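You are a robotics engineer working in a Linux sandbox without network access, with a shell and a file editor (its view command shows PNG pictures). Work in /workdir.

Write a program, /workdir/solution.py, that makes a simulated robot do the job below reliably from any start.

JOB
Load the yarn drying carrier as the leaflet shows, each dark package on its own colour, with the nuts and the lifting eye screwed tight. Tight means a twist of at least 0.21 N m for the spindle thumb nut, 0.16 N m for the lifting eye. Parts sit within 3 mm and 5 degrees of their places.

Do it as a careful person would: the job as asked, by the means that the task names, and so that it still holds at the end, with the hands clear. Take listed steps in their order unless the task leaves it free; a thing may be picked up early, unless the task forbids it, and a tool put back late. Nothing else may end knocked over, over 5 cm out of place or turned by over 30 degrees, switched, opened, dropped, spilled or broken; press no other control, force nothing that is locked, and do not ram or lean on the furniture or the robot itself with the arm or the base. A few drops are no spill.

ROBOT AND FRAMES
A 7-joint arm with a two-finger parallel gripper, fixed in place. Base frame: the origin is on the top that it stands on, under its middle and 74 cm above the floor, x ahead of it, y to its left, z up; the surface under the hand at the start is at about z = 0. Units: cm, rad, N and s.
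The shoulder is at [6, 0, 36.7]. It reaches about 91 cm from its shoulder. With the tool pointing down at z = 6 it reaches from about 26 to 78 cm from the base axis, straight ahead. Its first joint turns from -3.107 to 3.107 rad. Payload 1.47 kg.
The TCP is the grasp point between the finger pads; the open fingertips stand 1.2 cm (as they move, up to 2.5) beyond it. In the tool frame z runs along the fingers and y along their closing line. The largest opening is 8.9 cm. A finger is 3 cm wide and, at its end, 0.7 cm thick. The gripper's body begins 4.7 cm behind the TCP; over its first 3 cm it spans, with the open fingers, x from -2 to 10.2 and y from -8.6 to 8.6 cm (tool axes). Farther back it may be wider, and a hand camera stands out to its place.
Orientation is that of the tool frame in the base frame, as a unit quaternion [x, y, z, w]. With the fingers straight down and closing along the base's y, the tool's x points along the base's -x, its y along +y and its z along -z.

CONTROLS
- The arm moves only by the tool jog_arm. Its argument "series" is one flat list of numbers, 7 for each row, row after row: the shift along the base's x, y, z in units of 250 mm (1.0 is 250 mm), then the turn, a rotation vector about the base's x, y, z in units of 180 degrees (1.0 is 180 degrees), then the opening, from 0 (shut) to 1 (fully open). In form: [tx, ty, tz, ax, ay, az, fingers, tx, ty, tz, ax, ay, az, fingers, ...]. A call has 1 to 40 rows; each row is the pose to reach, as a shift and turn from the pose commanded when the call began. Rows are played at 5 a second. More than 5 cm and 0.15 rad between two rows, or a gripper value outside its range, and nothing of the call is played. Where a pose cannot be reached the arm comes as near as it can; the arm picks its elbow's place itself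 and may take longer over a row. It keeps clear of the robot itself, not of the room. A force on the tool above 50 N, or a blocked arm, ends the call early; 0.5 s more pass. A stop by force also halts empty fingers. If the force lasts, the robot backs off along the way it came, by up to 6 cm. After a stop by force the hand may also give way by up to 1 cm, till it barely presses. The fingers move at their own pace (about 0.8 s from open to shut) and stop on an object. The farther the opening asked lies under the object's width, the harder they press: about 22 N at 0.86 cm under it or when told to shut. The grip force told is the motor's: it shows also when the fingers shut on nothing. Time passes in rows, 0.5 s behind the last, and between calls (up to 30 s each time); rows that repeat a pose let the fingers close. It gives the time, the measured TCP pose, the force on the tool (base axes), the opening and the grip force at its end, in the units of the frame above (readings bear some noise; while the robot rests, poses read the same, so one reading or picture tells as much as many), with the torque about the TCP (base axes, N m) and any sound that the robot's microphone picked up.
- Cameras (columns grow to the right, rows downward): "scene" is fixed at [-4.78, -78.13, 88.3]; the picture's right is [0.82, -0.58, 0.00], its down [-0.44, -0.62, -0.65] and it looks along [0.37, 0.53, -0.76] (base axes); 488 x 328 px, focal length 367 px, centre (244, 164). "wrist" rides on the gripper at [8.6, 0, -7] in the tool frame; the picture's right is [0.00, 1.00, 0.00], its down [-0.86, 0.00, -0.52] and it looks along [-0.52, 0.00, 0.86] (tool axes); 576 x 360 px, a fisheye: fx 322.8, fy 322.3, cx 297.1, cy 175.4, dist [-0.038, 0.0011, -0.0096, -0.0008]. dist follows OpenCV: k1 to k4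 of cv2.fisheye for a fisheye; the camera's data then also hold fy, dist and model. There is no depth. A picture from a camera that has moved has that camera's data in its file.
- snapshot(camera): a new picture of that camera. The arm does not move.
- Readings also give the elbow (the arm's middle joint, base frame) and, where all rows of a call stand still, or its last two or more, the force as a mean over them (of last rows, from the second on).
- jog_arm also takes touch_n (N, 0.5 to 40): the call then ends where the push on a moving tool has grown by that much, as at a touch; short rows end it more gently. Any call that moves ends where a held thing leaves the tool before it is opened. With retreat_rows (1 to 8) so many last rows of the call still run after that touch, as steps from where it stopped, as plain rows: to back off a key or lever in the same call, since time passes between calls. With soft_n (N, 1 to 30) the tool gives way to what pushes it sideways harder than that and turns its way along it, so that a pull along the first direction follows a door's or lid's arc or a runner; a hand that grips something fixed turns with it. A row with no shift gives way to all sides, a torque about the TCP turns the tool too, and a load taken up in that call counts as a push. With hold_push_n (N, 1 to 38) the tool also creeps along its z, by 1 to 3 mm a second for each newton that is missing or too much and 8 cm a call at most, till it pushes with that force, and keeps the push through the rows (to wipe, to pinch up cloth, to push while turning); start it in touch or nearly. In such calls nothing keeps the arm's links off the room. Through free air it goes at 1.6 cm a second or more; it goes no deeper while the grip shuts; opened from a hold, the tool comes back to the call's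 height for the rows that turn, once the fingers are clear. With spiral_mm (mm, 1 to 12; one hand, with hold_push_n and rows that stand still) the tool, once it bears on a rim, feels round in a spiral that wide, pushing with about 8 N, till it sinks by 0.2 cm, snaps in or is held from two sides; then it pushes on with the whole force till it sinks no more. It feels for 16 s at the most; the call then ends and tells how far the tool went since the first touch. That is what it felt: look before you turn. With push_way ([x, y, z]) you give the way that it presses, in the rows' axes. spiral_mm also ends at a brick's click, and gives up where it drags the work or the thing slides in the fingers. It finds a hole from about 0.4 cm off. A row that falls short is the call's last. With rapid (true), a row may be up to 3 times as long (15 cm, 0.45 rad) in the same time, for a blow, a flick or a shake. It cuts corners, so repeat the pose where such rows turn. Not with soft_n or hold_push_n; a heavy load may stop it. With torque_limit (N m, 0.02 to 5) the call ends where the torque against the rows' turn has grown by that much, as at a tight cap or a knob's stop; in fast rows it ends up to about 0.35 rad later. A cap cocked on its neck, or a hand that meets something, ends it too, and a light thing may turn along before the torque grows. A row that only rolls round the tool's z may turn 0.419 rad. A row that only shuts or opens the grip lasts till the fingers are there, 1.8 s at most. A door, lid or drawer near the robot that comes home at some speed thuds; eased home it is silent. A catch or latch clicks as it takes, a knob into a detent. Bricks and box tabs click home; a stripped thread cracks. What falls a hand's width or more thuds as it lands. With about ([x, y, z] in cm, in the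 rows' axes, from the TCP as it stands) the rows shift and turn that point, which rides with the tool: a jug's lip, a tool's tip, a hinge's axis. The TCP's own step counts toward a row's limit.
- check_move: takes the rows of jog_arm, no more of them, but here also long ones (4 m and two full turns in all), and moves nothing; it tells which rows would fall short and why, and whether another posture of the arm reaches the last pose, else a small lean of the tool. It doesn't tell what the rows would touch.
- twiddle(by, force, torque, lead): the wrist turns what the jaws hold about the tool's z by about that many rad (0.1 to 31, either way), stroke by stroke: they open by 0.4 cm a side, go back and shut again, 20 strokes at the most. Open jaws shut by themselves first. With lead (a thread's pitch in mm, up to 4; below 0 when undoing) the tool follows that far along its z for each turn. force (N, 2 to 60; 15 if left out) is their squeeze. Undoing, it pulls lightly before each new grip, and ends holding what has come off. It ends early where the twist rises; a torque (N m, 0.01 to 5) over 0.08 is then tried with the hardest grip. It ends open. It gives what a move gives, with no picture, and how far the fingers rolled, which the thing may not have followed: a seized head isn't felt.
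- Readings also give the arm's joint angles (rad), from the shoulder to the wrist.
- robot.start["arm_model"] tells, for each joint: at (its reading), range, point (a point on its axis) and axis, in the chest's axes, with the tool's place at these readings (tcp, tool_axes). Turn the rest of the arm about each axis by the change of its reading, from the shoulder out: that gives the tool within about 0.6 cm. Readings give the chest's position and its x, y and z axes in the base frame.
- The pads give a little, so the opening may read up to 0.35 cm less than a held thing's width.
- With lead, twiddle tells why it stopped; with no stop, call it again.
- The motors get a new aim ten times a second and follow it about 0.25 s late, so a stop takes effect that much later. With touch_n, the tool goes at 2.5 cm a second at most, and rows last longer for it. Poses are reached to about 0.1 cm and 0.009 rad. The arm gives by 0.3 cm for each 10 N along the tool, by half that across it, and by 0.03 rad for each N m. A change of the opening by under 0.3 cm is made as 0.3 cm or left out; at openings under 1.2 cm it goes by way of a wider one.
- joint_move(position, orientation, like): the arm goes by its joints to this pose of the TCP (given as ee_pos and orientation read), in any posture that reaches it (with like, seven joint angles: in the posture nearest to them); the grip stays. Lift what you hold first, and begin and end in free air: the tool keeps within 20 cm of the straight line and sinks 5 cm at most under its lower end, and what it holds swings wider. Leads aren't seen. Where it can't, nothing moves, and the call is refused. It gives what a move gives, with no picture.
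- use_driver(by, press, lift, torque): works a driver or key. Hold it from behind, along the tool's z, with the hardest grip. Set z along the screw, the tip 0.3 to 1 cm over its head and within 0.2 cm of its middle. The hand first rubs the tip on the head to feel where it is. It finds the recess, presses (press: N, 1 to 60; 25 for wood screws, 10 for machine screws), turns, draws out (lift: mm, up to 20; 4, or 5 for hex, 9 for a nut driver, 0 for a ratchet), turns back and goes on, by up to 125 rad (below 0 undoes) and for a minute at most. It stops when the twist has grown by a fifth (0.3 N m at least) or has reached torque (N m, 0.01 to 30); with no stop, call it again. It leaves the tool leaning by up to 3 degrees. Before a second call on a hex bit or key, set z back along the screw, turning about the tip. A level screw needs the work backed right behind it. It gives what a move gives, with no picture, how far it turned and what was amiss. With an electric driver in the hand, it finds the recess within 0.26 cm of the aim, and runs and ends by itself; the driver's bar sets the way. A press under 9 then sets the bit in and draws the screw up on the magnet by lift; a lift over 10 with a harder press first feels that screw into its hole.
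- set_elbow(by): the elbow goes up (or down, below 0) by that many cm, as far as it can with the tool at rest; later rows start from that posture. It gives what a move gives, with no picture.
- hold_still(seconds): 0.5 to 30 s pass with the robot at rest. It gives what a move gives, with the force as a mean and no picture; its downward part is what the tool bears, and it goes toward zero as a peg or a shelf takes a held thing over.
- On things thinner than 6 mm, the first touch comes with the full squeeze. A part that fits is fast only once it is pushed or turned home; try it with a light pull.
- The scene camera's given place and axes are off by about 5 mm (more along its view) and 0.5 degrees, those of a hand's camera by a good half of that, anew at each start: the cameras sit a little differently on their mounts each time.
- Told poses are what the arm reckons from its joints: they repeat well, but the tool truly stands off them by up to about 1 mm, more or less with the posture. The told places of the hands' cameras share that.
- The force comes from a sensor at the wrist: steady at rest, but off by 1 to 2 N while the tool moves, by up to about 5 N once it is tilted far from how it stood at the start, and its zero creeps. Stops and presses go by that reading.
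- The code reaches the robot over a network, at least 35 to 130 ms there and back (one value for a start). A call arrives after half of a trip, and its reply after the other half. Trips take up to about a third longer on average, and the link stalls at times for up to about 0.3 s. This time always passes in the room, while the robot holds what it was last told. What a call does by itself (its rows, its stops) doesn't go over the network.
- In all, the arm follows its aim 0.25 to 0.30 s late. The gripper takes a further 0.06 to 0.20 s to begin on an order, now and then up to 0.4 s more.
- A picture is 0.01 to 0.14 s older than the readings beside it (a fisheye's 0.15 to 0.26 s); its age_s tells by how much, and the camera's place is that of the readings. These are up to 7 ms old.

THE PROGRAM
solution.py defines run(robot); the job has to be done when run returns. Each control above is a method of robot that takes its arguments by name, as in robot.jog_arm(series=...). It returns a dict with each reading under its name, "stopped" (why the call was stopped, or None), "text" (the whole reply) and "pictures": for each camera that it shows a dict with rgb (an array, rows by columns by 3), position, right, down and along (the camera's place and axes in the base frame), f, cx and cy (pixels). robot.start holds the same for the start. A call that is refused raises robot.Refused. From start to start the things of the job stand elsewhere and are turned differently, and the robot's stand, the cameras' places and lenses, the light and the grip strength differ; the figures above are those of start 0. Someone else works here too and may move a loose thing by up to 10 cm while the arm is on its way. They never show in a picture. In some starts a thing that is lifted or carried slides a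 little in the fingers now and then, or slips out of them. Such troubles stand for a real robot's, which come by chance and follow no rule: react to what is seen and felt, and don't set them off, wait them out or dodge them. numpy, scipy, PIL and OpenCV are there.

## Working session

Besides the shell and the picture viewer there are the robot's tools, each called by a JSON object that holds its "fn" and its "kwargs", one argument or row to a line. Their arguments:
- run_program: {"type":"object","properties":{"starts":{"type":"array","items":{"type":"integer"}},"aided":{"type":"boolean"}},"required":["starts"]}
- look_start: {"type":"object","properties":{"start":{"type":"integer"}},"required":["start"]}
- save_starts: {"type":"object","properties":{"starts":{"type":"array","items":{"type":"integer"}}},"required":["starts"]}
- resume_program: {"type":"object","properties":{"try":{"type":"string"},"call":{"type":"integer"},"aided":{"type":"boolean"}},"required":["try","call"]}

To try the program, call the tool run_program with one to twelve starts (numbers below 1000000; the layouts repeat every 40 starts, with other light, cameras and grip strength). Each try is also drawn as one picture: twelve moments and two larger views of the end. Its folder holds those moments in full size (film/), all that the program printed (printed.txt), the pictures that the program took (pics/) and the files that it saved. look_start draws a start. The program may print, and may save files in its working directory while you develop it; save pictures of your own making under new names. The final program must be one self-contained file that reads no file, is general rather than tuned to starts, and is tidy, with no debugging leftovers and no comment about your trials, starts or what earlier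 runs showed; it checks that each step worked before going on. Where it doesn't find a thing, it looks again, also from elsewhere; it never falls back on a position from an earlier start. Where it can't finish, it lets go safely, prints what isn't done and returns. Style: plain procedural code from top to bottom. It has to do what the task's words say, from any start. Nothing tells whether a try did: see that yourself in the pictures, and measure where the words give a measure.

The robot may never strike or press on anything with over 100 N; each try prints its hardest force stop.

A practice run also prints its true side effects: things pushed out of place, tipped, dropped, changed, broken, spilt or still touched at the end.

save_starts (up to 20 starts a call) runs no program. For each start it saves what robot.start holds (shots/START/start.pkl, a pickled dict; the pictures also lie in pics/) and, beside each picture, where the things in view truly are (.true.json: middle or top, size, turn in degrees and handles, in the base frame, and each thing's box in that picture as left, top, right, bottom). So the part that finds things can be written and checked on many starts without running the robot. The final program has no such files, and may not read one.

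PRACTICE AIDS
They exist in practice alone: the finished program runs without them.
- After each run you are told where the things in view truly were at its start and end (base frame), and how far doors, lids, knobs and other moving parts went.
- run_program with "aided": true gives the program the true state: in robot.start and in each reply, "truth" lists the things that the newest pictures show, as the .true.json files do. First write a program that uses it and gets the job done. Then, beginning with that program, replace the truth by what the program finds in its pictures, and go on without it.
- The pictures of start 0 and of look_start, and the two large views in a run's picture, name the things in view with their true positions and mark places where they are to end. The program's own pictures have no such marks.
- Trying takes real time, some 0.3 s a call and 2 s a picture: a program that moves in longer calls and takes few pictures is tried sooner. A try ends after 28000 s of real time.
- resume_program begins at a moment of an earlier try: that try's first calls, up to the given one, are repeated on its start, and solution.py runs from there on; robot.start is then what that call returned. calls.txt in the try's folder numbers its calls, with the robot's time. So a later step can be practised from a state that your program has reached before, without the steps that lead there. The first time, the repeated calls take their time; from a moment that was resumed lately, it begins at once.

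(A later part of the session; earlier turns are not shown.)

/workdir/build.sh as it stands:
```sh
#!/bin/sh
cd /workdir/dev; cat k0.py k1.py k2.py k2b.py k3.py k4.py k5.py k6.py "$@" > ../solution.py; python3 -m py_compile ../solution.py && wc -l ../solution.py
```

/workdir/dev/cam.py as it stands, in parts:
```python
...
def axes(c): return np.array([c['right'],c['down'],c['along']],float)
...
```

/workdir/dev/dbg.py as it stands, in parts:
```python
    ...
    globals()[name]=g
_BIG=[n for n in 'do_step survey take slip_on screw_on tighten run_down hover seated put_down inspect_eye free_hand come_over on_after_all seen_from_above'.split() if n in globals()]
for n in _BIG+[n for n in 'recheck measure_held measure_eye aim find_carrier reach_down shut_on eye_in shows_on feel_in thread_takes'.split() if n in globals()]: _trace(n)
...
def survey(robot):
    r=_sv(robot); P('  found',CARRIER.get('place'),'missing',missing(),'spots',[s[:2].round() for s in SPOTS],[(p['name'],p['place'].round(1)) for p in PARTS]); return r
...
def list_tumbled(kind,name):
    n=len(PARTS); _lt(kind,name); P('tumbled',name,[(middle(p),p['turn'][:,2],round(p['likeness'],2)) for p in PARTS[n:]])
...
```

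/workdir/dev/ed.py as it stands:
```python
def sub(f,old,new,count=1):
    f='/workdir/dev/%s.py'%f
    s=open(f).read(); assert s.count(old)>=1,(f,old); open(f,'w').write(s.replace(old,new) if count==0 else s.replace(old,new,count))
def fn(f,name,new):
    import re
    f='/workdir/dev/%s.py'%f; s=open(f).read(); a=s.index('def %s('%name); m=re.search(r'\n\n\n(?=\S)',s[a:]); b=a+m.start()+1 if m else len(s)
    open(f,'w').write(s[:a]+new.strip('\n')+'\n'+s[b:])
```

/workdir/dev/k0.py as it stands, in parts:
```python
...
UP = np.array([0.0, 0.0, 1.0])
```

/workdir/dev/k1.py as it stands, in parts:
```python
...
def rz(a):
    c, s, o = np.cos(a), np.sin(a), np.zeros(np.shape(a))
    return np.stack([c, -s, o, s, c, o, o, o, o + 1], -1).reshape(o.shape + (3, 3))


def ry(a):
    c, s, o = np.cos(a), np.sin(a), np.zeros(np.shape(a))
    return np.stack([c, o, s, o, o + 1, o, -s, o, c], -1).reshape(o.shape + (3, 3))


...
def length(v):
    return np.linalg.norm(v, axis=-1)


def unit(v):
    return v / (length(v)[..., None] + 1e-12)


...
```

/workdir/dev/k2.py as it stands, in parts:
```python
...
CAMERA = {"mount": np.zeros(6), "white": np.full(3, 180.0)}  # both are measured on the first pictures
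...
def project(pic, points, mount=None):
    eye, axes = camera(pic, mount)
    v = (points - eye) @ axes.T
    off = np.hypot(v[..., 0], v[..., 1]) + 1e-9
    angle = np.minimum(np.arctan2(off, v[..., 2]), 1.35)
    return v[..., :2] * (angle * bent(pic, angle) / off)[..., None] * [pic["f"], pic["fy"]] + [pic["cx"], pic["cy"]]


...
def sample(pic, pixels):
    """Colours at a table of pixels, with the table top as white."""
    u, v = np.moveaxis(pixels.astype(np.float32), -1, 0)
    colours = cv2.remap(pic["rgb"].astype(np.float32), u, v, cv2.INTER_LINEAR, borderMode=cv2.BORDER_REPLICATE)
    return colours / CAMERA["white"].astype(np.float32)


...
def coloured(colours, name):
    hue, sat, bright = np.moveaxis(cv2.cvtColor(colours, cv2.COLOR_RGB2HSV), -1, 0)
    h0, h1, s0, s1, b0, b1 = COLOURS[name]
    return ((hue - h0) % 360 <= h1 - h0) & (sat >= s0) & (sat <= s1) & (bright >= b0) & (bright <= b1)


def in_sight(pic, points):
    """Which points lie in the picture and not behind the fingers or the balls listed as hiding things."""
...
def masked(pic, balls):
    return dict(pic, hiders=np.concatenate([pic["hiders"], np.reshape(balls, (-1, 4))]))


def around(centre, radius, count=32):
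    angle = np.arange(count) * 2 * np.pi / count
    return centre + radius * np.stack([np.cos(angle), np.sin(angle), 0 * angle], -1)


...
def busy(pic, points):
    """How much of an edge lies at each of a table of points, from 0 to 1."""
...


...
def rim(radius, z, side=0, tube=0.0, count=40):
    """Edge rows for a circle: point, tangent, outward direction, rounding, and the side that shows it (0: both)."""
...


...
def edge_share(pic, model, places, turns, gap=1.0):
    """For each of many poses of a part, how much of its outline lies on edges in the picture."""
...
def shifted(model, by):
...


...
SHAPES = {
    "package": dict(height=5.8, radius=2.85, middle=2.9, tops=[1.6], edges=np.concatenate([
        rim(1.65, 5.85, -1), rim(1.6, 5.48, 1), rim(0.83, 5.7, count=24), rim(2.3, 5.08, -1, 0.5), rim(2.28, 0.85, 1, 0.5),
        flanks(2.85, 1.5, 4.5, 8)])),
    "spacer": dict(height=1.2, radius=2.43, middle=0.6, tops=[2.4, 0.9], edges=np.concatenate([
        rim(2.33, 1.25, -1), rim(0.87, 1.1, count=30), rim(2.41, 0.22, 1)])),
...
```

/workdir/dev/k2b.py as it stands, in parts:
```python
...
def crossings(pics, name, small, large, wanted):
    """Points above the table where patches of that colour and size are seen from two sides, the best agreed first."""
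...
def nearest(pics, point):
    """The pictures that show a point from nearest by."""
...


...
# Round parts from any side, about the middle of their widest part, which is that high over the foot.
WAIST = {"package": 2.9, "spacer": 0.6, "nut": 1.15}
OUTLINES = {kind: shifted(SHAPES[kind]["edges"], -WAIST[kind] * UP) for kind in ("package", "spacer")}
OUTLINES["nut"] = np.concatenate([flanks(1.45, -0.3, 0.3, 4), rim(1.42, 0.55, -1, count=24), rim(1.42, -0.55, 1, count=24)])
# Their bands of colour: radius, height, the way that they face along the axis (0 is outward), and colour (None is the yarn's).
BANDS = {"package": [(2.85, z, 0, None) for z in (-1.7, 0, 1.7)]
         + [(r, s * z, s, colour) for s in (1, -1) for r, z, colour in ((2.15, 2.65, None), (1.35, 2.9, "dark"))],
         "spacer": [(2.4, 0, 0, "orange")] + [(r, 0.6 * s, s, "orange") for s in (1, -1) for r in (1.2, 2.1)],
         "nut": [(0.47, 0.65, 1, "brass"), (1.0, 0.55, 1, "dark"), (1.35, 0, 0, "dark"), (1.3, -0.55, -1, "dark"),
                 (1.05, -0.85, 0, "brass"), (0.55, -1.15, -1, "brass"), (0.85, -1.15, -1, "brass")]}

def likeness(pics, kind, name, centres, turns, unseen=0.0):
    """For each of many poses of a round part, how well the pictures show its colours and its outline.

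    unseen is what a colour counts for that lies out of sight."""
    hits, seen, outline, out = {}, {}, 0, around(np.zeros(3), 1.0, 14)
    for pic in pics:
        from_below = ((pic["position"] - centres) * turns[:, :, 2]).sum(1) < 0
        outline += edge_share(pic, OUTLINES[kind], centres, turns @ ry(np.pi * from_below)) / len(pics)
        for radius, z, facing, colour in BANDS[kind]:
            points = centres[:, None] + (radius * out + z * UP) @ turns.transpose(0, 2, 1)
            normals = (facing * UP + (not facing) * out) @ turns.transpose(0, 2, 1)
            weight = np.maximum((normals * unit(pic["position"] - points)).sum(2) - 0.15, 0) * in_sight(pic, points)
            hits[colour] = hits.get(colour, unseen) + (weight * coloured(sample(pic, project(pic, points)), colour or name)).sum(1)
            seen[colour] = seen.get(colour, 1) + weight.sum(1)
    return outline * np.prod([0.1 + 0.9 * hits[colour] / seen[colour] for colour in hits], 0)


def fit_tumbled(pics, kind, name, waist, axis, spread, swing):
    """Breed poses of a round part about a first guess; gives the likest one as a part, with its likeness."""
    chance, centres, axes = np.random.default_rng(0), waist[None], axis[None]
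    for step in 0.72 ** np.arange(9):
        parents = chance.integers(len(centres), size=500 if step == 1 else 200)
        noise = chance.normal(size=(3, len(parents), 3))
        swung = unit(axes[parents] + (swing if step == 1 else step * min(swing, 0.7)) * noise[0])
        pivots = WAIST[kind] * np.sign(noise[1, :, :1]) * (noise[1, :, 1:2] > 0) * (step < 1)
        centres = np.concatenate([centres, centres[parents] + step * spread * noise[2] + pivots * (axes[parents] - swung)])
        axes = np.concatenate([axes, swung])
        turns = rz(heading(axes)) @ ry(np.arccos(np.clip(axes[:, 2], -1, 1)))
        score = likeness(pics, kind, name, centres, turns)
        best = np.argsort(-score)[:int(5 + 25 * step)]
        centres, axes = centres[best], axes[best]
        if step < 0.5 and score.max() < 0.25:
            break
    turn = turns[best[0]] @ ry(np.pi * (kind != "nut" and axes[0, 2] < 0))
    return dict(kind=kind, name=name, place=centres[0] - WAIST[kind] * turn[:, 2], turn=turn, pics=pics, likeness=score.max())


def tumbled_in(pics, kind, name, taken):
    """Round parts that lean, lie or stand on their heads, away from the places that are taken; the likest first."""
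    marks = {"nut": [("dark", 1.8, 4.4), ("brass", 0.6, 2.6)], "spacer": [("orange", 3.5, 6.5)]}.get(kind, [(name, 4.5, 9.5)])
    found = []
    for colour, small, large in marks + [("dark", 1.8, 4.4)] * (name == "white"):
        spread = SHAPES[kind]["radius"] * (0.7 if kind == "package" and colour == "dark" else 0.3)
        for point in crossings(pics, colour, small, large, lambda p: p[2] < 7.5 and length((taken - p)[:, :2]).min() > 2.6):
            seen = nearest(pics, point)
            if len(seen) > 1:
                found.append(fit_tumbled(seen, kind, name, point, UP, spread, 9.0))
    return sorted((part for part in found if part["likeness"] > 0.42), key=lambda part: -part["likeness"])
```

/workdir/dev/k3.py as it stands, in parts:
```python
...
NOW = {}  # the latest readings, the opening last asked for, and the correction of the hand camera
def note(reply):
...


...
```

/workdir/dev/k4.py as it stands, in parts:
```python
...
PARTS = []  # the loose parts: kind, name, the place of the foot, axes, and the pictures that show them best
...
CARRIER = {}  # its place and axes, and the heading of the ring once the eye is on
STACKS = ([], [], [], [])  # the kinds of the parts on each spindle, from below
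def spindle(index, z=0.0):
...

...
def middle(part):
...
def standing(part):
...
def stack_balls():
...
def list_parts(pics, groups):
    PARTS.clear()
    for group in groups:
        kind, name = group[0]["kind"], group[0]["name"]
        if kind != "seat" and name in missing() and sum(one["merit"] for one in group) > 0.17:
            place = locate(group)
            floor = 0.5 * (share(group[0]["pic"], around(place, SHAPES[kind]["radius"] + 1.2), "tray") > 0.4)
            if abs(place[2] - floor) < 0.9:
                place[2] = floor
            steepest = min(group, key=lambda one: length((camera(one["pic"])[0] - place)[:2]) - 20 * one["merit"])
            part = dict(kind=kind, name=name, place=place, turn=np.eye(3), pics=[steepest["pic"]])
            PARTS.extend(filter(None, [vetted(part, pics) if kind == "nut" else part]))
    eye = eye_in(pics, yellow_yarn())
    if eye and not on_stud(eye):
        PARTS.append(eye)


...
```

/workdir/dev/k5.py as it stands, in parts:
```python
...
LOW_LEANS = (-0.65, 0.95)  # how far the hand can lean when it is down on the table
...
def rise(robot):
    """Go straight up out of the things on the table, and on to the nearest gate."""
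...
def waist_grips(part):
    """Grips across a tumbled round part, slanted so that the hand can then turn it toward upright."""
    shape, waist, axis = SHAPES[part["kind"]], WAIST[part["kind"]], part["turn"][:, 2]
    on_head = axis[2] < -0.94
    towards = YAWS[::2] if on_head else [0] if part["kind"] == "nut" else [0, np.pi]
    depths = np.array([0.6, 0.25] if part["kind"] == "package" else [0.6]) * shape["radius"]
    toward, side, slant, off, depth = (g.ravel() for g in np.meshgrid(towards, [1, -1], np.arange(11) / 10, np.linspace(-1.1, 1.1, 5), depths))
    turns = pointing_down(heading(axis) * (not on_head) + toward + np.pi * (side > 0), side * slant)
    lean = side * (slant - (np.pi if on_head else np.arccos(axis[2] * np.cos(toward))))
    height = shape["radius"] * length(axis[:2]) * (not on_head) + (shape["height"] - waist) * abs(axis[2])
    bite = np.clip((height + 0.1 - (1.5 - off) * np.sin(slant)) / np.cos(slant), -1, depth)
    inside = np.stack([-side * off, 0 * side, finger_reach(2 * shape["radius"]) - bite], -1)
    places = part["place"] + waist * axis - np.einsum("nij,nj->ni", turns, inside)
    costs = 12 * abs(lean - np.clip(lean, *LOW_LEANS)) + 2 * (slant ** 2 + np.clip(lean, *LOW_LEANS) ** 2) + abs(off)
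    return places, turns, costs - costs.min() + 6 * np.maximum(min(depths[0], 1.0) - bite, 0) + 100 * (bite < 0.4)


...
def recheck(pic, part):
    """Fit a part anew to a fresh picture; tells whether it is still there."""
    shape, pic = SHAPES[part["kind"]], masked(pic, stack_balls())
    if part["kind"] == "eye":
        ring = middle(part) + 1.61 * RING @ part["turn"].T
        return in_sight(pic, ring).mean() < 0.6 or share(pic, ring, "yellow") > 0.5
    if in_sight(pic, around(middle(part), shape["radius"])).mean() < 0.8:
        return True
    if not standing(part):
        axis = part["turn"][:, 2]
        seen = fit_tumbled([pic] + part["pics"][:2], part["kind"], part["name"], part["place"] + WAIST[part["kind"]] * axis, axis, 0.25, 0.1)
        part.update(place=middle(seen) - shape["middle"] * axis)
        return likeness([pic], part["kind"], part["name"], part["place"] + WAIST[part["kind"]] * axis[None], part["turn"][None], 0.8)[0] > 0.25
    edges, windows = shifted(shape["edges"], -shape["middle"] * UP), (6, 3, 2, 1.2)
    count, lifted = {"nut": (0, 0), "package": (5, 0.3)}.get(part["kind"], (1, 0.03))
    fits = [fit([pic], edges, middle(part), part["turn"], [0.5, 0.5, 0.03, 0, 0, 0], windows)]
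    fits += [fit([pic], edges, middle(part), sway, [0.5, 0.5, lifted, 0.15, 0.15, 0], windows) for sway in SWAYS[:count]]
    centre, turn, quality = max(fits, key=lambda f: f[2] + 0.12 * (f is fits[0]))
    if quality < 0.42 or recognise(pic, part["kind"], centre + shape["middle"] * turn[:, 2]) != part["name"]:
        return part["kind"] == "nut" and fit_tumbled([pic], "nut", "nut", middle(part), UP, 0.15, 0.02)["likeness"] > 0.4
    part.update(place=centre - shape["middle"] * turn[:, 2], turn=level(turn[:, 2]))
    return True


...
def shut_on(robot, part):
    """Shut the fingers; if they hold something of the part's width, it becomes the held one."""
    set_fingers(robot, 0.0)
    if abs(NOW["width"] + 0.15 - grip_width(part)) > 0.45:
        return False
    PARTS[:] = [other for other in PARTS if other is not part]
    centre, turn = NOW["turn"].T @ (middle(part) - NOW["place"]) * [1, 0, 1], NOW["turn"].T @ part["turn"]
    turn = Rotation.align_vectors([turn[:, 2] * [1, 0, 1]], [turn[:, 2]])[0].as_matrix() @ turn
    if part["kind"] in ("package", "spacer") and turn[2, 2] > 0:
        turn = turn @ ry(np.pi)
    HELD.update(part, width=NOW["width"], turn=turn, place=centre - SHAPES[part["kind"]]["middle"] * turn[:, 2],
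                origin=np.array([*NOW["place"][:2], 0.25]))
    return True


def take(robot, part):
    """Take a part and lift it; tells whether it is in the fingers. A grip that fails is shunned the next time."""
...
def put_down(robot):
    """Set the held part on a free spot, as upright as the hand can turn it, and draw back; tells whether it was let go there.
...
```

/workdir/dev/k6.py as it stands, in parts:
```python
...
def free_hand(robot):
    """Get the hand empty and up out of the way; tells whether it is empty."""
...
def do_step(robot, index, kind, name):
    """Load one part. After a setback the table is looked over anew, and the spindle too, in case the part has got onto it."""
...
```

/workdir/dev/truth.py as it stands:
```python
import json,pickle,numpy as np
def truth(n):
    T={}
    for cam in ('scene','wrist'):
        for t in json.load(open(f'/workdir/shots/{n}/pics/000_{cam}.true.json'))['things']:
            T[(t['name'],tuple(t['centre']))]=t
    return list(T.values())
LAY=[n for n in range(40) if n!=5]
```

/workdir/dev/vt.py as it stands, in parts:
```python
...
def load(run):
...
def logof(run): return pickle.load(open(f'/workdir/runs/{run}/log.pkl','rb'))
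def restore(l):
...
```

View /workdir/pics/m.png

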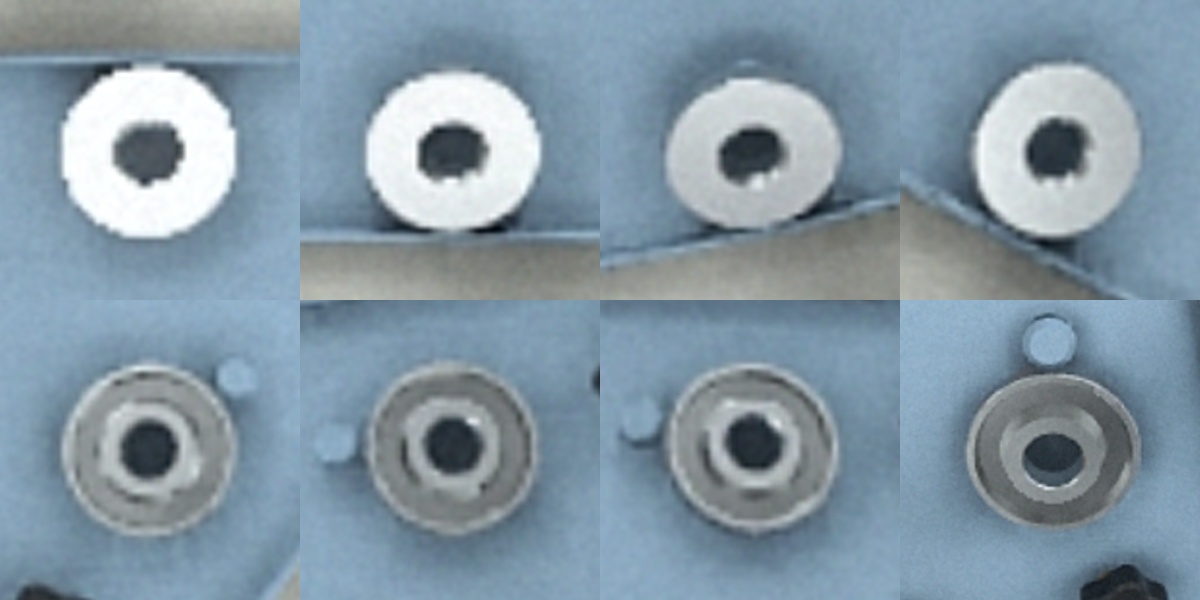

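```bash
cd /workdir; cat > dev/t41.py <<'EOF'
from vt import *
import glob
def tex(pic,top,turn=np.eye(3)):
    face=top+np.array([around(np.zeros(3),r) for r in np.linspace(1.3,1.9,7)])@turn.T
    return busy(pic,face).max(0).mean()
far=[];near=[];hole=[]
for run in sorted(glob.glob('/workdir/runs/03[13]_*')):
    if not os.path.exists(run+'/log.pkl'): continue
    run=os.path.basename(run); L=logof(run)
    k=next(i for i,l in enumerate(L) if l['held'] or l['p'][2]<25); CAMERA.update(L[k]['cam'])
    pl=[p for p in L[k]['parts'] if p['kind']=='plate']
    v=[tex(l['pic'],p['place']+1.2*UP) for l in L[:k] for p in pl if in_sight(l['pic'],around(p['place'],3)).all() and length(l['pic']['position']-p['place'])<60]
    n=[tex(l['pic'],p['place']+1.2*UP) for l in L[k:] if not l['held'] for p in l['parts'] if p['kind']=='plate' and in_sight(l['pic'],around(p['place'],3)).all() and length(l['pic']['position']-p['place'])<22]
    cr=crossings([l['pic'] for l in L[:k]],'dark',1.0,2.6,lambda p:p[2]<7.5 and min(length((p-q['place'])[:2]) for q in pl)<1.5)
    print(run,np.percentile(v,[0,20,50]),np.sort(n)[:3],[p['place'][2] for p in pl],len(cr))
L=logof('033_start77'); CAMERA.update(L[-1]['cam']); c=np.array([30.3,1.9,1.95])
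print([round(tex(l['pic'],c),2) for l in L[44:70] if in_sight(l['pic'],around(c,3)).all()])
EOF
python3 dev/t41.py
```

```text
031_start47 [0.98 1.   1.  ] [0.94 0.96 0.98] [np.float64(0.5), np.float64(0.0), np.float64(0.5)] 5
031_start49 [0.99 1.   1.  ] [] [np.float64(0.5), np.float64(0.5), np.float64(0.0)] 8
031_start59 [0.99 1.   1.  ] [0.84 0.99 1.  ] [np.float64(0.5), np.float64(0.5), np.float64(0.0)] 5
031_start63 [0.96 1.   1.  ] [0.87 0.9  0.91] [np.float64(0.5), np.float64(0.0), np.float64(0.5)] 6
031_start64 [0.99 1.   1.  ] [0.94 0.97 0.98] [np.float64(0.5), np.float64(0.5), np.float64(0.0)] 3
031_start65 [0.95 0.99 1.  ] [0.94 0.97 1.  ] [np.float64(0.5), np.float64(0.5), np.float64(0.5)] 5
031_start67 [0.92 0.99 1.  ] [0.91 0.97 1.  ] [np.float64(0.5), np.float64(0.5), np.float64(0.5)] 3
031_start69 [1. 1. 1.] [0.97 0.97 0.98] [np.float64(0.5), np.float64(0.0), np.float64(0.5)] 7
031_start70 [0.99 1.   1.  ] [0.96 0.97 1.  ] [np.float64(0.5), np.float64(0.5), np.float64(0.5)] 8
031_start71 [0.79 1.   1.  ] [] [np.float64(0.5), np.float64(0.5), np.float64(0.0)] 6
031_start73 [1. 1. 1.] [0.94 0.99 1.  ] [np.float64(0.5), np.float64(0.5), np.float64(0.5)] 5
031_start76 [1. 1. 1.] [0.23 0.96 0.96] [np.float64(0.5), np.float64(0.0), np.float64(0.5)] 4
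033_start74 [0.93 1.   1.  ] [0.1  0.94 0.94] [np.float64(0.5), np.float64(0.5), np.float64(0.0)] 3
033_start75 [1. 1. 1.] [0.9  0.94 0.97] [np.float64(0.5), np.float64(0.0), np.float64(0.5)] 4
033_start77 [0.97 1.   1.  ] [0.94 0.95 0.99] [np.float64(0.5), np.float64(0.5), np.float64(0.5)] 3
033_start78 [0.96 1.   1.  ] [0.96 1.   1.  ] [np.float64(0.5), np.float64(0.0), np.float64(0.5)] 5
033_start79 [0.91 0.99 1.  ] [0.88 0.96 0.98] [np.float64(0.5), np.float64(0.5), np.float64(0.5)] 3
033_start81 [1. 1. 1.] [0.95 0.99 0.99] [np.float64(0.5), np.float64(0.5), np.float64(0.5)] 4
033_start82 [1. 1. 1.] [0.94 0.95 0.96] [np.float64(0.5), np.float64(0.0), np.float64(0.5)] 5
033_start83 [0.99 1.   1.  ] [0.97 0.98 0.99] [np.float64(0.5), np.float64(0.5), np.float64(0.5)] 5
033_start84 [0.99 1.   1.  ] [0.95 0.98 0.99] [np.float64(0.5), np.float64(0.5), np.float64(0.0)] 4
033_start86 [0.86 1.   1.  ] [0.88 0.95 0.99] [np.float64(0.5), np.float64(0.0), np.float64(0.5)] 3
033_start88 [0.9 1.  1. ] [0.95 0.97 0.98] [np.float64(0.5), np.float64(0.5), np.float64(0.0)] 4
033_start90 [0.93 0.99 1.  ] [0.84 0.96 0.98] [np.float64(0.0), np.float64(0.5), np.float64(0.0)] 3
[np.float32(0.84), np.float32(1.0), np.float32(0.72), np.float32(0.87), np.float32(0.77), np.float32(0.68), np.float32(1.0), np.float32(0.92), np.float32(0.84), np.float32(0.92), np.float32(0.74), np.float32(0.85), np.float32(0.87), np.float32(0.84)]
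```

```bash
cd /workdir/dev; cat > /tmp/p.py <<'EOF'
from ed import *
sub('k2b','''WAIST = {"package": 2.9, "spacer": 0.6, "nut": 1.15}
OUTLINES = {kind: shifted(SHAPES[kind]["edges"], -WAIST[kind] * UP) for kind in ("package", "spacer")}
''','''WAIST = {"package": 2.9, "spacer": 0.6, "plate": 0.37, "nut": 1.15}
ONE_WAY = ("plate", "nut")  # the others may go on with either end up
OUTLINES = {kind: shifted(SHAPES[kind]["edges"], -WAIST[kind] * UP) for kind in WAIST}
''')
sub('k2b','''# Their bands of colour''','''UNDERSIDES = dict(OUTLINES, plate=np.concatenate([rim(2.55, 0.3), rim(0.88, 0.37, count=30)]))
# Their bands of colour''')
sub('k2b','''         "nut": [(0.47''','''         "plate": [(1.15, 0.83, 1, "steel"), (1.5, 0.7, 1, "ridged"), (1.7, -0.37, -1, "steel"), (1.7, -0.37, -1, "smooth")],
         "nut": [(0.47''')
fn('k2b','likeness','''
def likeness(pics, kind, name, centres, turns, unseen=0.0):
    """For each of many poses of a round part, how well the pictures show its colours and its outline.

    unseen is what a colour counts for that lies out of sight."""
    hits, seen, outline, out = {}, {}, np.zeros(len(centres)), around(np.zeros(3), 1.0, 14)
    for pic in pics:
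        below = ((pic["position"] - centres) * turns[:, :, 2]).sum(1) < 0
        for model, some, over in ((OUTLINES[kind], ~below, 0.0), (UNDERSIDES[kind], below, np.pi)):
            if some.any():
                outline[some] += edge_share(pic, model, centres[some], turns[some] @ ry(over)) / len(pics)
        for radius, z, facing, colour in BANDS[kind]:
            points = centres[:, None] + (radius * out + z * UP) @ turns.transpose(0, 2, 1)
            normals = (facing * UP + (not facing) * out) @ turns.transpose(0, 2, 1)
            weight = np.maximum((normals * unit(pic["position"] - points)).sum(2) - 0.15, 0) * in_sight(pic, points)
            if colour in ("ridged", "smooth"):
                colour, suits = "finish", abs(busy(pic, points) - (colour == "smooth"))
            else:
                suits = coloured(sample(pic, project(pic, points)), colour or name)
            hits[colour] = hits.get(colour, unseen) + (weight * suits).sum(1)
            seen[colour] = seen.get(colour, 1) + weight.sum(1)
    return outline * np.prod([0.1 + 0.9 * hits[colour] / seen[colour] for colour in hits], 0)
''')
sub('k2b','(kind != "nut" and axes[0, 2] < 0)','(kind not in ONE_WAY and axes[0, 2] < 0)')
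sub('k2b','''    marks = {"nut": [("dark", 1.8, 4.4), ("brass", 0.6, 2.6)], "spacer": [("orange", 3.5, 6.5)]}.get(kind, [(name, 4.5, 9.5)])
''','''    marks = {"nut": [("dark", 1.8, 4.4), ("brass", 0.6, 2.6)], "spacer": [("orange", 3.5, 6.5)],
             "plate": [("dark", 1.0, 2.6)]}.get(kind, [(name, 4.5, 9.5)])
''')
EOF
PYTHONPATH=. python3 /tmp/p.py; cat > t42.py <<'EOF'
from vt import *
L=logof('033_start77'); restore(L[70]); pics=[masked(l['pic'],stack_balls()) for l in L[44:68]]
print([len(s) for s in STACKS],[(p['name'],p['place']) for p in PARTS])
taken=np.array([spindle(i) for i in range(3)]+[middle(p) for p in PARTS])
t=time.time()
cr=crossings(pics,'dark',1.0,2.6,lambda p:p[2]<7.5 and length((taken-p)[:,:2]).min()>2.6); print(cr)
for c in cr:
    r=fit_tumbled(nearest(pics,c),'plate','plate',c,UP,0.8,9.0); print(c,middle(r),r['turn'][:,2],r['likeness'])
print(time.time()-t)
r=tumbled_in(pics,'plate','plate',taken)[0]
for rr in (1.3,1.5,1.7,1.9):
    print(rr,np.array([busy(p,(r['place']+around(np.zeros(3),rr)@r['turn'].T)[None]).mean() for p in pics if in_sight(p,around(r['place'],3)).all()]))
p=[p for p in PARTS if p['kind']=='plate'][0]
r=fit_tumbled(nearest(pics,p['place']),'plate','plate',p['place']+UP*0.5,UP,0.8,9.0); print('upright',middle(r),r['turn'][:,2],r['likeness'])
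EOF
cd ..; python3 dev/t42.py
```

```text
[4, 4, 3, 0] [('plate', array([ 26.66, -15.54,   0.5 ])), ('nut', array([20.49, -8.09,  0.5 ])), ('nut', array([ 20.5 , -16.31,   0.5 ])), ('nut', array([ 42.45, -15.6 ,   0.5 ])), ('eye', array([27.37, 45.29,  0.39]))]
[array([30.36,  1.85,  2.16]), array([34.52, 45.82,  3.52]), array([27.2 , 10.81,  3.14]), array([32.14,  3.03,  4.84]), array([ 54.92, -34.07,   0.91]), array([34.19, 45.03,  1.01]), array([31.91,  4.3 ,  0.77]), array([31.1 ,  0.12,  0.48])]
[30.36  1.85  2.16] [30.26  1.78  1.62] [-0.08 -0.25 -0.96] 0.8060798233460316
[34.52 45.82  3.52] [34.74 46.    2.91] [-0.47 -0.22  0.86] 0.18399856936979678
[27.2  10.81  3.14] [26.63 11.21  2.81] [-0.32 -0.93  0.19] 0.5152120534711099
[32.14  3.03  4.84] [30.26  1.67  1.91] [-0.11 -0.26 -0.96] 0.7925275349647732
[ 54.92 -34.07   0.91] [ 54.72 -33.07   1.3 ] [-0.98  0.08  0.16] 0.4490794484074454
[34.19 45.03  1.01] [34.57 45.47  1.17] [0.31 0.55 0.78] 0.1750476882670165
[31.91  4.3   0.77] [30.68  3.93 -1.01] [ 0.26  0.91 -0.31] 0.41660427679265
[31.1   0.12  0.48] [30.27  1.77  1.69] [-0.08 -0.21 -0.97] 0.8029780289592094
32.88646078109741
1.3 [0.84 0.82 0.85 0.86 0.9  0.98 0.92 0.98 0.86 0.84]
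1.5 [0.03 0.12 0.61 0.27 0.05 0.29 0.41 0.76 0.06 0.28]
1.7 [0.02 0.01 0.38 0.03 0.   0.01 0.16 0.7  0.   0.  ]
1.9 [0.02 0.05 0.3  0.02 0.02 0.01 0.27 0.68 0.   0.  ]
upright [ 26.7  -15.51   1.11] [-0.04 -0.06  1.  ] 0.7274878709407472
```

```bash
cd /workdir/dev; cat > /tmp/p.py <<'EOF'
from ed import *
sub('k2b','''    return sorted((part for part in found if part["likeness"] > 0.42), key=lambda part: -part["likeness"])''','''    return sorted((part for part in found if part["likeness"] > (0.55 if kind == "plate" else 0.42)), key=lambda part: -part["likeness"])''')
fn('k4','vetted','''
def vetted(part, pics):
    """The rings on top of a plate or a nut alone may deceive: gives the part as all of it looks, upright or tumbled, or None."""
    waist = part["place"] + WAIST[part["kind"]] * UP
    pics = nearest([masked(pic, stack_balls()) for pic in pics], waist) or part["pics"]
    if part["kind"] == "plate":
        face = np.array([around(waist + 0.8 * UP, radius) for radius in (1.5, 1.7, 1.9)])
        return part if np.median([busy(pic, face).max(0).mean() for pic in pics]) > 0.65 else None
    upright, free = (fit_tumbled(pics, "nut", "nut", waist, UP, spread, swing) for spread, swing in ((0.2, 0.02), (0.4, 9.0)))
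    if free["turn"][2, 2] < 0.85 and free["likeness"] > max(upright["likeness"] + 0.1, 0.42):
        return free
    return part if upright["likeness"] > 0.15 else None
''')
sub('k4','vetted(part, pics) if kind == "nut" else part','vetted(part, pics) if kind in ONE_WAY else part')
sub('k5','''[0] if part["kind"] == "nut" else [0, np.pi]''','''[0] if part["kind"] in ONE_WAY else [0, np.pi]''')
sub('k5','''np.clip(lean, *LOW_LEANS) ** 2) + abs(off)
''','''np.clip(lean, *LOW_LEANS) ** 2) + abs(off)
    costs += 8 * abs(turns[:, :, 1] @ axis)
''')
sub('k5','''part["kind"] in ("package", "spacer") and turn[2, 2] > 0''','''part["kind"] in ("package", "spacer") and turn[2, 2] > 0''')
EOF
PYTHONPATH=. python3 /tmp/p.py; cd ..; cat > dev/t43.py <<'EOF'
from vt import *
import glob
out=[]
for run in sorted(glob.glob('/workdir/runs/03[013]_*')):
    if not os.path.exists(run+'/log.pkl'): continue
    run=os.path.basename(run); L=logof(run)
    k=next((i for i,l in enumerate(L) if l['held'] or l['p'][2]<25),None)
    if k is None: continue
    CAMERA.update(L[k]['cam'])
    for p in L[k]['parts']:
        if p['kind']=='plate':
            w=p['place']+0.37*UP; face=np.array([around(w+0.8*UP,r) for r in (1.5,1.7,1.9)])
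            out.append(np.median([busy(pic,face).max(0).mean() for pic in nearest([l['pic'] for l in L[:k]],w)]))
print(len(out),np.sort(out)[:8])
L=logof('033_start77'); l=L[43]; print(l['cam'],l['carrier'],l['stacks'])
l=L[70]; print(l['carrier'])
EOF
python3 dev/t43.py; sed -n 325,352p runs/033_start77/trace.txt | cut -c1-170; head -3 runs/033_start77/calls.txt
```

```text
87 [0.98 0.98 0.98 0.99 0.99 0.99 0.99 1.  ]
{'mount': array([ 0.12,  0.43,  0.  ,  0.  ,  0.  , -0.  ]), 'white': array([185., 189., 182.])} {'place': array([24.69, 20.3 , -0.  ]), 'turn': array([[-1.  ,  0.01,  0.  ],
       [-0.01, -1.  ,  0.  ],
       [ 0.  ,  0.  ,  1.  ]])} [['package', 'spacer', 'package', 'plate'], ['package', 'spacer', 'package'], ['package', 'spacer', 'package'], []]
{'place': array([24.76, 20.38, -0.  ]), 'turn': array([[-1.  ,  0.01,  0.  ],
       [-0.01, -1.  ,  0.  ],
       [ 0.  ,  0.  ,  1.  ]])}
  > take {plate [29.96  0.08  0.5 ]} t=502
   way 63 rank 0 cost 2.3 z[ 0.  0. -1.] x[-0. -1. -0.] q[-0.02  0.34  0.05  2.98  0.1  -0.18  1.5 ]
   snap 42 [29.91  0.19 10.77]
     fit recheck ([29.9   0.05  1.1 ], z[-0.  0.  1.], 0.64)
     fit recheck ([29.92  0.15  1.1 ], z[-0.02 -0.09  1.  ], 0.64)
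   < recheck { } {plate [29.96  0.08  0.5 ]} = True
   #295 jog_arm touch_=5 p [29.95  0.03  2.77] w 6.6 F [0.6, -0.6, 0.2] T [0.09, 0.07, 0.0] q7 1.6   
   < reach_down 5.24 0.25 = True
   < shut_on {plate [29.9   0.05  0.5 ]} = True
   #297 jog_arm touch_=15 p [29.91  0.06  5.81] w 5.04 F [1.0, -0.6, -1.3] T [0.1, 0.14, 0.0] q7 1.6   
  < take  = True
  > slip_on 1 t=518
   > hover 1 15.95 0.00 t=518
    #299 jog_arm  p [30.48 10.21 34.06] w 2.24 F [0.4, -0.4, -0.4] T [0.06, 0.06, 0.01] q7 1.7 STOP row 4: the held thing left the tool; the commande {'heard': 'thud'} 
    way 136 rank 0 cost 0.5 z[-0.  0. -1.] x[ 0.26 -0.97 -0.  ] q[ 0.6  -0.46 -0.02  2.94 -0.01  0.65  1.9 ]
    snap 43 [27.13 18.05 22.59]
   < hover  = False
  < slip_on  = False
  > free_hand  t=524
  < free_hand  = True
  > survey  t=527
   snap 44 [ 22.05 -39.33  34.55]
   snap 45 [ 44.38 -18.16  34.53]
   snap 46 [46.51 12.53 34.61]
   snap 47 [27.46 36.61 34.53]
   snap 48 [29.46 35.33 34.55]
   snap 49 [47.15 10.29 34.58]
   snap 50 [ 43.18 -20.27  34.55]
1 1.0 s jog_arm
2 2.8 s joint_move
3 3.9 s hold_still
```

```bash
cd /workdir; sed -i 's/ on_after_all / /' dev/dbg.py; cat > dev/e11.py <<'EOF'


def _go(robot):
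    global recheck
    note(robot.start); NOW['opening']=8.9
    CAMERA.update(mount=np.array(MOUNT),white=np.array([185.,189,182])); CARRIER.update(place=np.array([24.69,20.3,0]),turn=rz(np.pi+0.01))
    for s,n in zip(STACKS,(4,3,3)): s[:]=['package','spacer','package','plate'][:n]
    rise(robot); survey(robot); list_tumbled('plate','plate')
    p=PARTS[-1]
    if not standing(p): print('flip',take(robot,p) and put_down(robot))
    free_hand(robot)
    p=[p for p in PARTS if p['kind']=='plate' and standing(p)][0]
    p.update(place=p['place']+0.74*UP,turn=ry(np.pi)); rc=recheck; recheck=lambda *a:True
    print('invert',take(robot,p) and put_down(robot)); recheck=rc
    free_hand(robot); PARTS.clear()
    print(do_step(robot,1,'plate','plate'),do_step(robot,2,'plate','plate'))
_run=_go
EOF
python3 - <<'EOF'
import pickle
L=pickle.load(open('/workdir/runs/033_start77/log.pkl','rb'))
open('/workdir/dev/e11.py','a').write('MOUNT=%s\n'%L[43]['cam']['mount'].tolist())
EOF
./build.sh dbg.py e11.py; sed -n 297,308p runs/033_start77/calls.txt
```

```text
1762 ../solution.py
297 515.9 s jog_arm
298 518.4 s jog_arm
299 520.0 s jog_arm
300 521.4 s joint_move
301 521.5 s check_move
302 522.8 s jog_arm
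303 523.9 s hold_still
304 524.1 s snapshot
305 525.6 s jog_arm
306 527.4 s jog_arm
307 530.1 s joint_move
308 531.2 s hold_still
```

{"fn": "resume_program", "kwargs": {
  "try": "033_start77",
  "call": 306,
  "aided": true
}}

```text
start 77: the program ran to its end; ended at 1042 s after 255 calls; force stops 0; side effects: none; picture: runs/036_start77/film.png
truly, at the start (base frame, cm): drying carrier middle [24.8, 20.5, 9.2], turned -89.0 degrees; red yarn package middle [39.3, 37.9, 3.4], turned -91.0 degrees; pink yarn package middle [20.6, 54.3, 3.4], turned -91.0 degrees; package spacer middle [39.5, 0.2, 1.1], turned -90.0 degrees; top plate middle [30.0, 0.2, 1.1], turned -90.0 degrees; green yarn package middle [17.8, 45.2, 3.5], turned 151.0 degrees; yellow yarn package middle [29.8, 38.1, 3.4], turned -91.0 degrees; package spacer middle [37.1, -12.5, 1.1], turned 0.0 degrees; top plate middle [30.0, -8.0, 1.1], turned -90.0 degrees; blue yarn package middle [30.1, 54.1, 3.4], turned -91.0 degrees; white yarn package middle [39.6, 53.9, 3.4], turned -91.0 degrees; package spacer middle [30.6, -28.5, 0.6], turned 135.0 degrees; top plate middle [26.7, -15.4, 1.1], turned 67.0 degrees; spindle thumb nut middle [42.6, -15.4, 1.4], turned -105.0 degrees; spindle thumb nut middle [20.5, -8.0, 1.4], turned -90.0 degrees; spindle thumb nut middle [20.5, -16.2, 1.4], turned -90.0 degrees
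truly, at the end (base frame, cm): drying carrier middle [24.8, 20.5, 9.2], turned -89.0 degrees; red yarn package middle [28.0, 26.2, 5.9], turned -118.0 degrees; pink yarn package middle [27.9, 26.1, 12.9], turned -151.0 degrees; package spacer middle [18.2, 20.4, 9.4], turned -22.0 degrees; top plate middle [28.1, 14.9, 16.4], turned -76.0 degrees; green yarn package middle [18.2, 20.5, 5.9], turned 178.0 degrees; yellow yarn package middle [18.3, 20.4, 12.9], turned -121.0 degrees; package spacer middle [28.1, 14.9, 9.4], turned 2.0 degrees; top plate middle [18.2, 20.4, 16.4], turned -75.0 degrees; blue yarn package middle [28.2, 15.0, 5.9], turned 163.0 degrees; white yarn package middle [28.1, 15.0, 12.9], turned -151.0 degrees; top plate middle [27.9, 26.2, 16.4], turned 170.0 degrees; spindle thumb nut middle [42.6, -15.4, 1.4], turned -105.0 degrees; spindle thumb nut middle [20.5, -8.0, 1.4], turned -90.0 degrees; spindle thumb nut middle [20.5, -16.2, 1.4], turned -90.0 degrees; lifting eye middle [27.4, 45.4, 10.5], turned -12.0 degrees
flip False
invert False
True True
stacks [4, 4, 4, 0] t 1042 cpu 198
```

```bash
cd /workdir; grep -v "snap\|eye_in\|find_carrier" runs/036_start77/trace.txt | cut -c1-230 | head -90
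```

```text
 > survey  t=528
 < survey  = True
   found [24.75 20.35 -0.  ] missing ['plate'] spots [array([ 8., 42.]), array([21., 44.]), array([ 0., 44.]), array([ 7., 50.]), array([ 6., 33.]), array([-4., 36.])] [('plate', array([ 26.7, -15.5,   0.5])), ('nut', array([20.5,
 tumbled plate [(array([30.31,  1.77,  1.65]), array([-0.08, -0.23, -0.97]), np.float64(0.83))]
 > take {plate [30.36  1.91  2.23]} t=716
  way 83 rank 0 cost 10.6 z[ 0.    0.84 -0.54] x[0.   0.54 0.84] q[-1.56  0.91  0.74  2.61  0.12  0.6  -2.5 ]
  < recheck { } {plate [30.36  1.91  2.23]} = True
  #94 jog_arm touch_=5 p [30.34  1.41  3.27] w 6.56 F [0.5, 0.7, -2.1] T [0.27, 0.08, 0.09] q7 -2.5   
  < reach_down 5.24 0.25 = True
  < shut_on {plate [30.34  1.89  2.08]} = True
  #96 jog_arm touch_=15 p [30.3   1.5   6.32] w 5.24 F [0.3, 1.0, -3.5] T [0.28, 0.07, 0.04] q7 -2.4   
  #97 jog_arm  p [30.93  1.44 34.  ] w 1.17 F [0.4, 0.9, -2.5] T [0.3, 0.08, 0.08] q7 -2.0 STOP row 8: the held thing left the tool; the commande {'heard': 'thud'} 
 < take  = False
 > free_hand  t=767
 < free_hand  = True
 > take {plate [ 26.66 -15.54   1.24]} t=770
  way 77 rank 0 cost 5.8 z[-0.42  0.73 -0.54] x[-0.27  0.47  0.84] q[-1.39  0.95  0.55  2.04 -0.24  1.28 -2.7 ]
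  #108 jog_arm touch_=5 p [ 26.9  -15.86   2.83] w 6.56 F [0.3, 0.2, -0.8] T [0.2, 0.13, 0.07] q7 -2.7 STOP row 8: the force on the tool changed by as much a  
  #109 jog_arm touch_=5 p [ 26.89 -15.84   2.83] w 6.56 F [0.1, 0.8, -0.8] T [0.21, 0.13, 0.09] q7 -2.7 STOP row 2: the force on the tool changed by as much a  
  #112 jog_arm touch_=5 p [ 26.92 -15.86   2.92] w 5.76 F [0.2, 0.0, -0.6] T [0.21, 0.13, 0.06] q7 -2.7 STOP row 4: the force on the tool changed by as much a  
  #113 jog_arm touch_=5 p [ 26.9  -15.82   2.92] w 5.76 F [0.2, 0.7, -0.7] T [0.21, 0.16, 0.1] q7 -2.7 STOP row 3: the force on the tool changed by as much a  
  < reach_down 5.24 0.25 = False
  way 77 rank 0 cost 7.8 z[-0.72  0.   -0.7 ] x[-0.7   0.    0.72] q[-1.46  1.14  1.    2.2  -1.1   1.58 -2.7 ]
  #124 jog_arm touch_=5 p [ 26.84 -15.55   2.96] w 6.56 F [0.8, -0.3, 1.2] T [0.14, 0.01, -0.06] q7 -2.7 STOP row 8: the force on the tool changed by as much a  
  #125 jog_arm touch_=5 p [ 26.83 -15.56   2.96] w 6.56 F [0.2, -0.7, 1.5] T [0.17, -0.01, -0.05] q7 -2.7 STOP row 2: the force on the tool changed by as much a  
  #128 jog_arm touch_=5 p [ 26.88 -15.56   3.05] w 5.76 F [0.0, -0.5, 1.0] T [0.14, -0.04, -0.05] q7 -2.7 STOP row 4: the force on the tool changed by as much a  
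  #129 jog_arm touch_=5 p [ 26.88 -15.57   3.05] w 5.76 F [0.2, -0.9, 0.9] T [0.17, 0.01, -0.09] q7 -2.7 STOP row 3: the force on the tool changed by as much a  
  < reach_down 5.24 0.25 = False
  way 78 rank 0 cost 7.6 z[ 0.28  0.49 -0.83] x[-0.41 -0.71 -0.56] q[-1.47  0.49  0.48  2.68  0.79  0.44  0.3 ]
  #140 jog_arm touch_=5 p [ 26.8  -15.51   3.23] w 6.6 F [0.9, -0.6, -0.1] T [0.05, 0.04, 0.05] q7 0.3 STOP row 8: the force on the tool changed by as much a  
  #141 jog_arm touch_=5 p [ 26.76 -15.52   3.22] w 6.6 F [0.1, -0.3, 0.0] T [0.05, 0.02, 0.02] q7 0.3 STOP row 2: the force on the tool changed by as much a  
  #144 jog_arm touch_=5 p [ 26.75 -15.52   3.57] w 5.81 F [-0.5, -0.6, 0.5] T [0.04, 0.0, 0.01] q7 0.3 STOP row 2: the force on the tool changed by as much a  
  < reach_down 5.24 0.25 = False
 < take  = False
 > free_hand  t=835
 < free_hand  = True
 > do_step 1 plate plate t=838
  > free_hand  t=838
  < free_hand  = True
  > survey  t=839
  < survey  = True
    found [24.77 20.37 -0.  ] missing [] spots [array([ 8., 39.]), array([21., 44.]), array([ 8., 48.]), array([-0., 41.]), array([ 2., 32.]), array([ 30., -28.])] [('plate', array([ 26.7, -15.5,   0.5])), ('nut', array([20.4, -8.
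  > take {plate [31.96 -6.63  0.5 ]} t=948
   way 76 rank 0 cost 3.6 z[ 0.  0. -1.] x[-0.26 -0.97 -0.  ] q[-0.25  0.35  0.03  2.89  0.11 -0.1   1.5 ]
     fit recheck ([31.93 -6.43  1.1 ], z[0. 0. 1.], 0.65)
     fit recheck ([31.88 -6.43  1.1 ], z[0.15 0.07 0.99], 0.75)
   < recheck { } {plate [31.96 -6.63  0.5 ]} = True
   #214 jog_arm touch_=5 p [31.95 -6.42  2.74] w 6.56 F [0.1, -0.9, 0.6] T [0.15, 0.01, 0.01] q7 1.5   
   < reach_down 5.24 0.25 = True
   < shut_on {plate [31.93 -6.43  0.5 ]} = True
   #216 jog_arm touch_=15 p [31.96 -6.42  5.75] w 5.08 F [0.2, -1.2, -0.5] T [0.19, 0.03, 0.0] q7 1.5   
  < take  = True
  > slip_on 1 t=990
   > hover 1 15.95 0.00 t=990
    way 145 rank 0 cost 0.5 z[-0.  0. -1.] x[ 0.27 -0.96 -0.  ] q[ 0.61 -0.45 -0.02  2.94 -0.01  0.65  1.9 ]
    < measure_held { } = True
      held [ 0.   -0.    2.26] [-0.  0. -1.] -> [-0.12 -0.01  2.26] [-0. -0. -1.]
    < aim { } 1 = [28.04 14.74  0.  ]
   < hover  = True
   #225 jog_arm touch_=14,soft_n=1.5 p [28.06 14.75 18.35] w 5.08 F [-1.0, 3.1, 2.5] T [0.31, 0.07, 0.01] q7 1.9   
   > seated 1 plate t=1002
      fit shows_on ([28.04 14.63 16.07], z[-0. -0.  1.], 0.70)
      fit shows_on ([28.02 14.75  9.92], z[-0.  0.  1.], 0.44)
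    < shows_on { } 1 plate = True
   < seated  = True
  < slip_on  = True
 < do_step  = True
 > do_step 2 plate plate t=1005
  > take {plate [ 26.65 -15.53   0.5 ]} t=1005
   way 58 rank 0 cost 4.4 z[-0.  0. -1.] x[ 0.97 -0.26 -0.  ] q[-0.68  0.35  0.15  2.91  0.42 -0.13 -0.7 ]
     fit recheck ([ 26.69 -15.55   1.1 ], z[-0.  0.  1.], 0.74)
     fit recheck ([ 26.72 -15.56   1.1 ], z[-0.03  0.01  1.  ], 0.77)
   < recheck { } {plate [ 26.65 -15.53   0.5 ]} = True
   #239 jog_arm touch_=5 p [ 26.75 -15.56   2.85] w 6.64 F [0.1, -1.5, 0.5] T [0.24, 0.02, 0.0] q7 -1.1   
   < reach_down 5.24 0.25 = True
   < shut_on {plate [ 26.69 -15.55   0.5 ]} = True
   #241 jog_arm touch_=15 p [ 26.62 -15.59   5.83] w 5.24 F [0.4, -1.3, -0.7] T [0.2, 0.07, 0.0] q7 -0.9   
  < take  = True
  > slip_on 2 t=1025
   > hover 2 15.95 0.00 t=1025
    way 126 rank 0 cost 0.2 z[-0.  0. -1.] x[-0.  1.  0.] q[ 0.89 -0.17 -0.02  2.69 -0.    0.61 -0.7 ]
    < measure_held { } = True
      held [-0.05  0.    2.34] [ 0. -0. -1.] -> [-0.18  0.09  2.34] [ 0.  0. -1.]
    < aim { } 2 = [28.01 26.06 -0.  ]
   < hover  = True
   #250 jog_arm touch_=14,soft_n=1.5 p [27.92 26.24 18.24] w 5.24 F [0.1, -1.2, -0.3] T [0.18, 0.02, 0.01] q7 -0.7   
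   > seated 2 plate t=1038
      fit shows_on ([28.01 26.08 15.84], z[-0.  0.  1.], 0.69)
      fit shows_on ([27.94 25.94 10.21], z[-0. -0.  1.], 0.48)
    < shows_on { } 2 plate = True
```

```bash
cd /workdir; ./build.sh dbg.py; python3 -m pyflakes solution.py 2>/dev/null | head
```

```text
1744 ../solution.py
```

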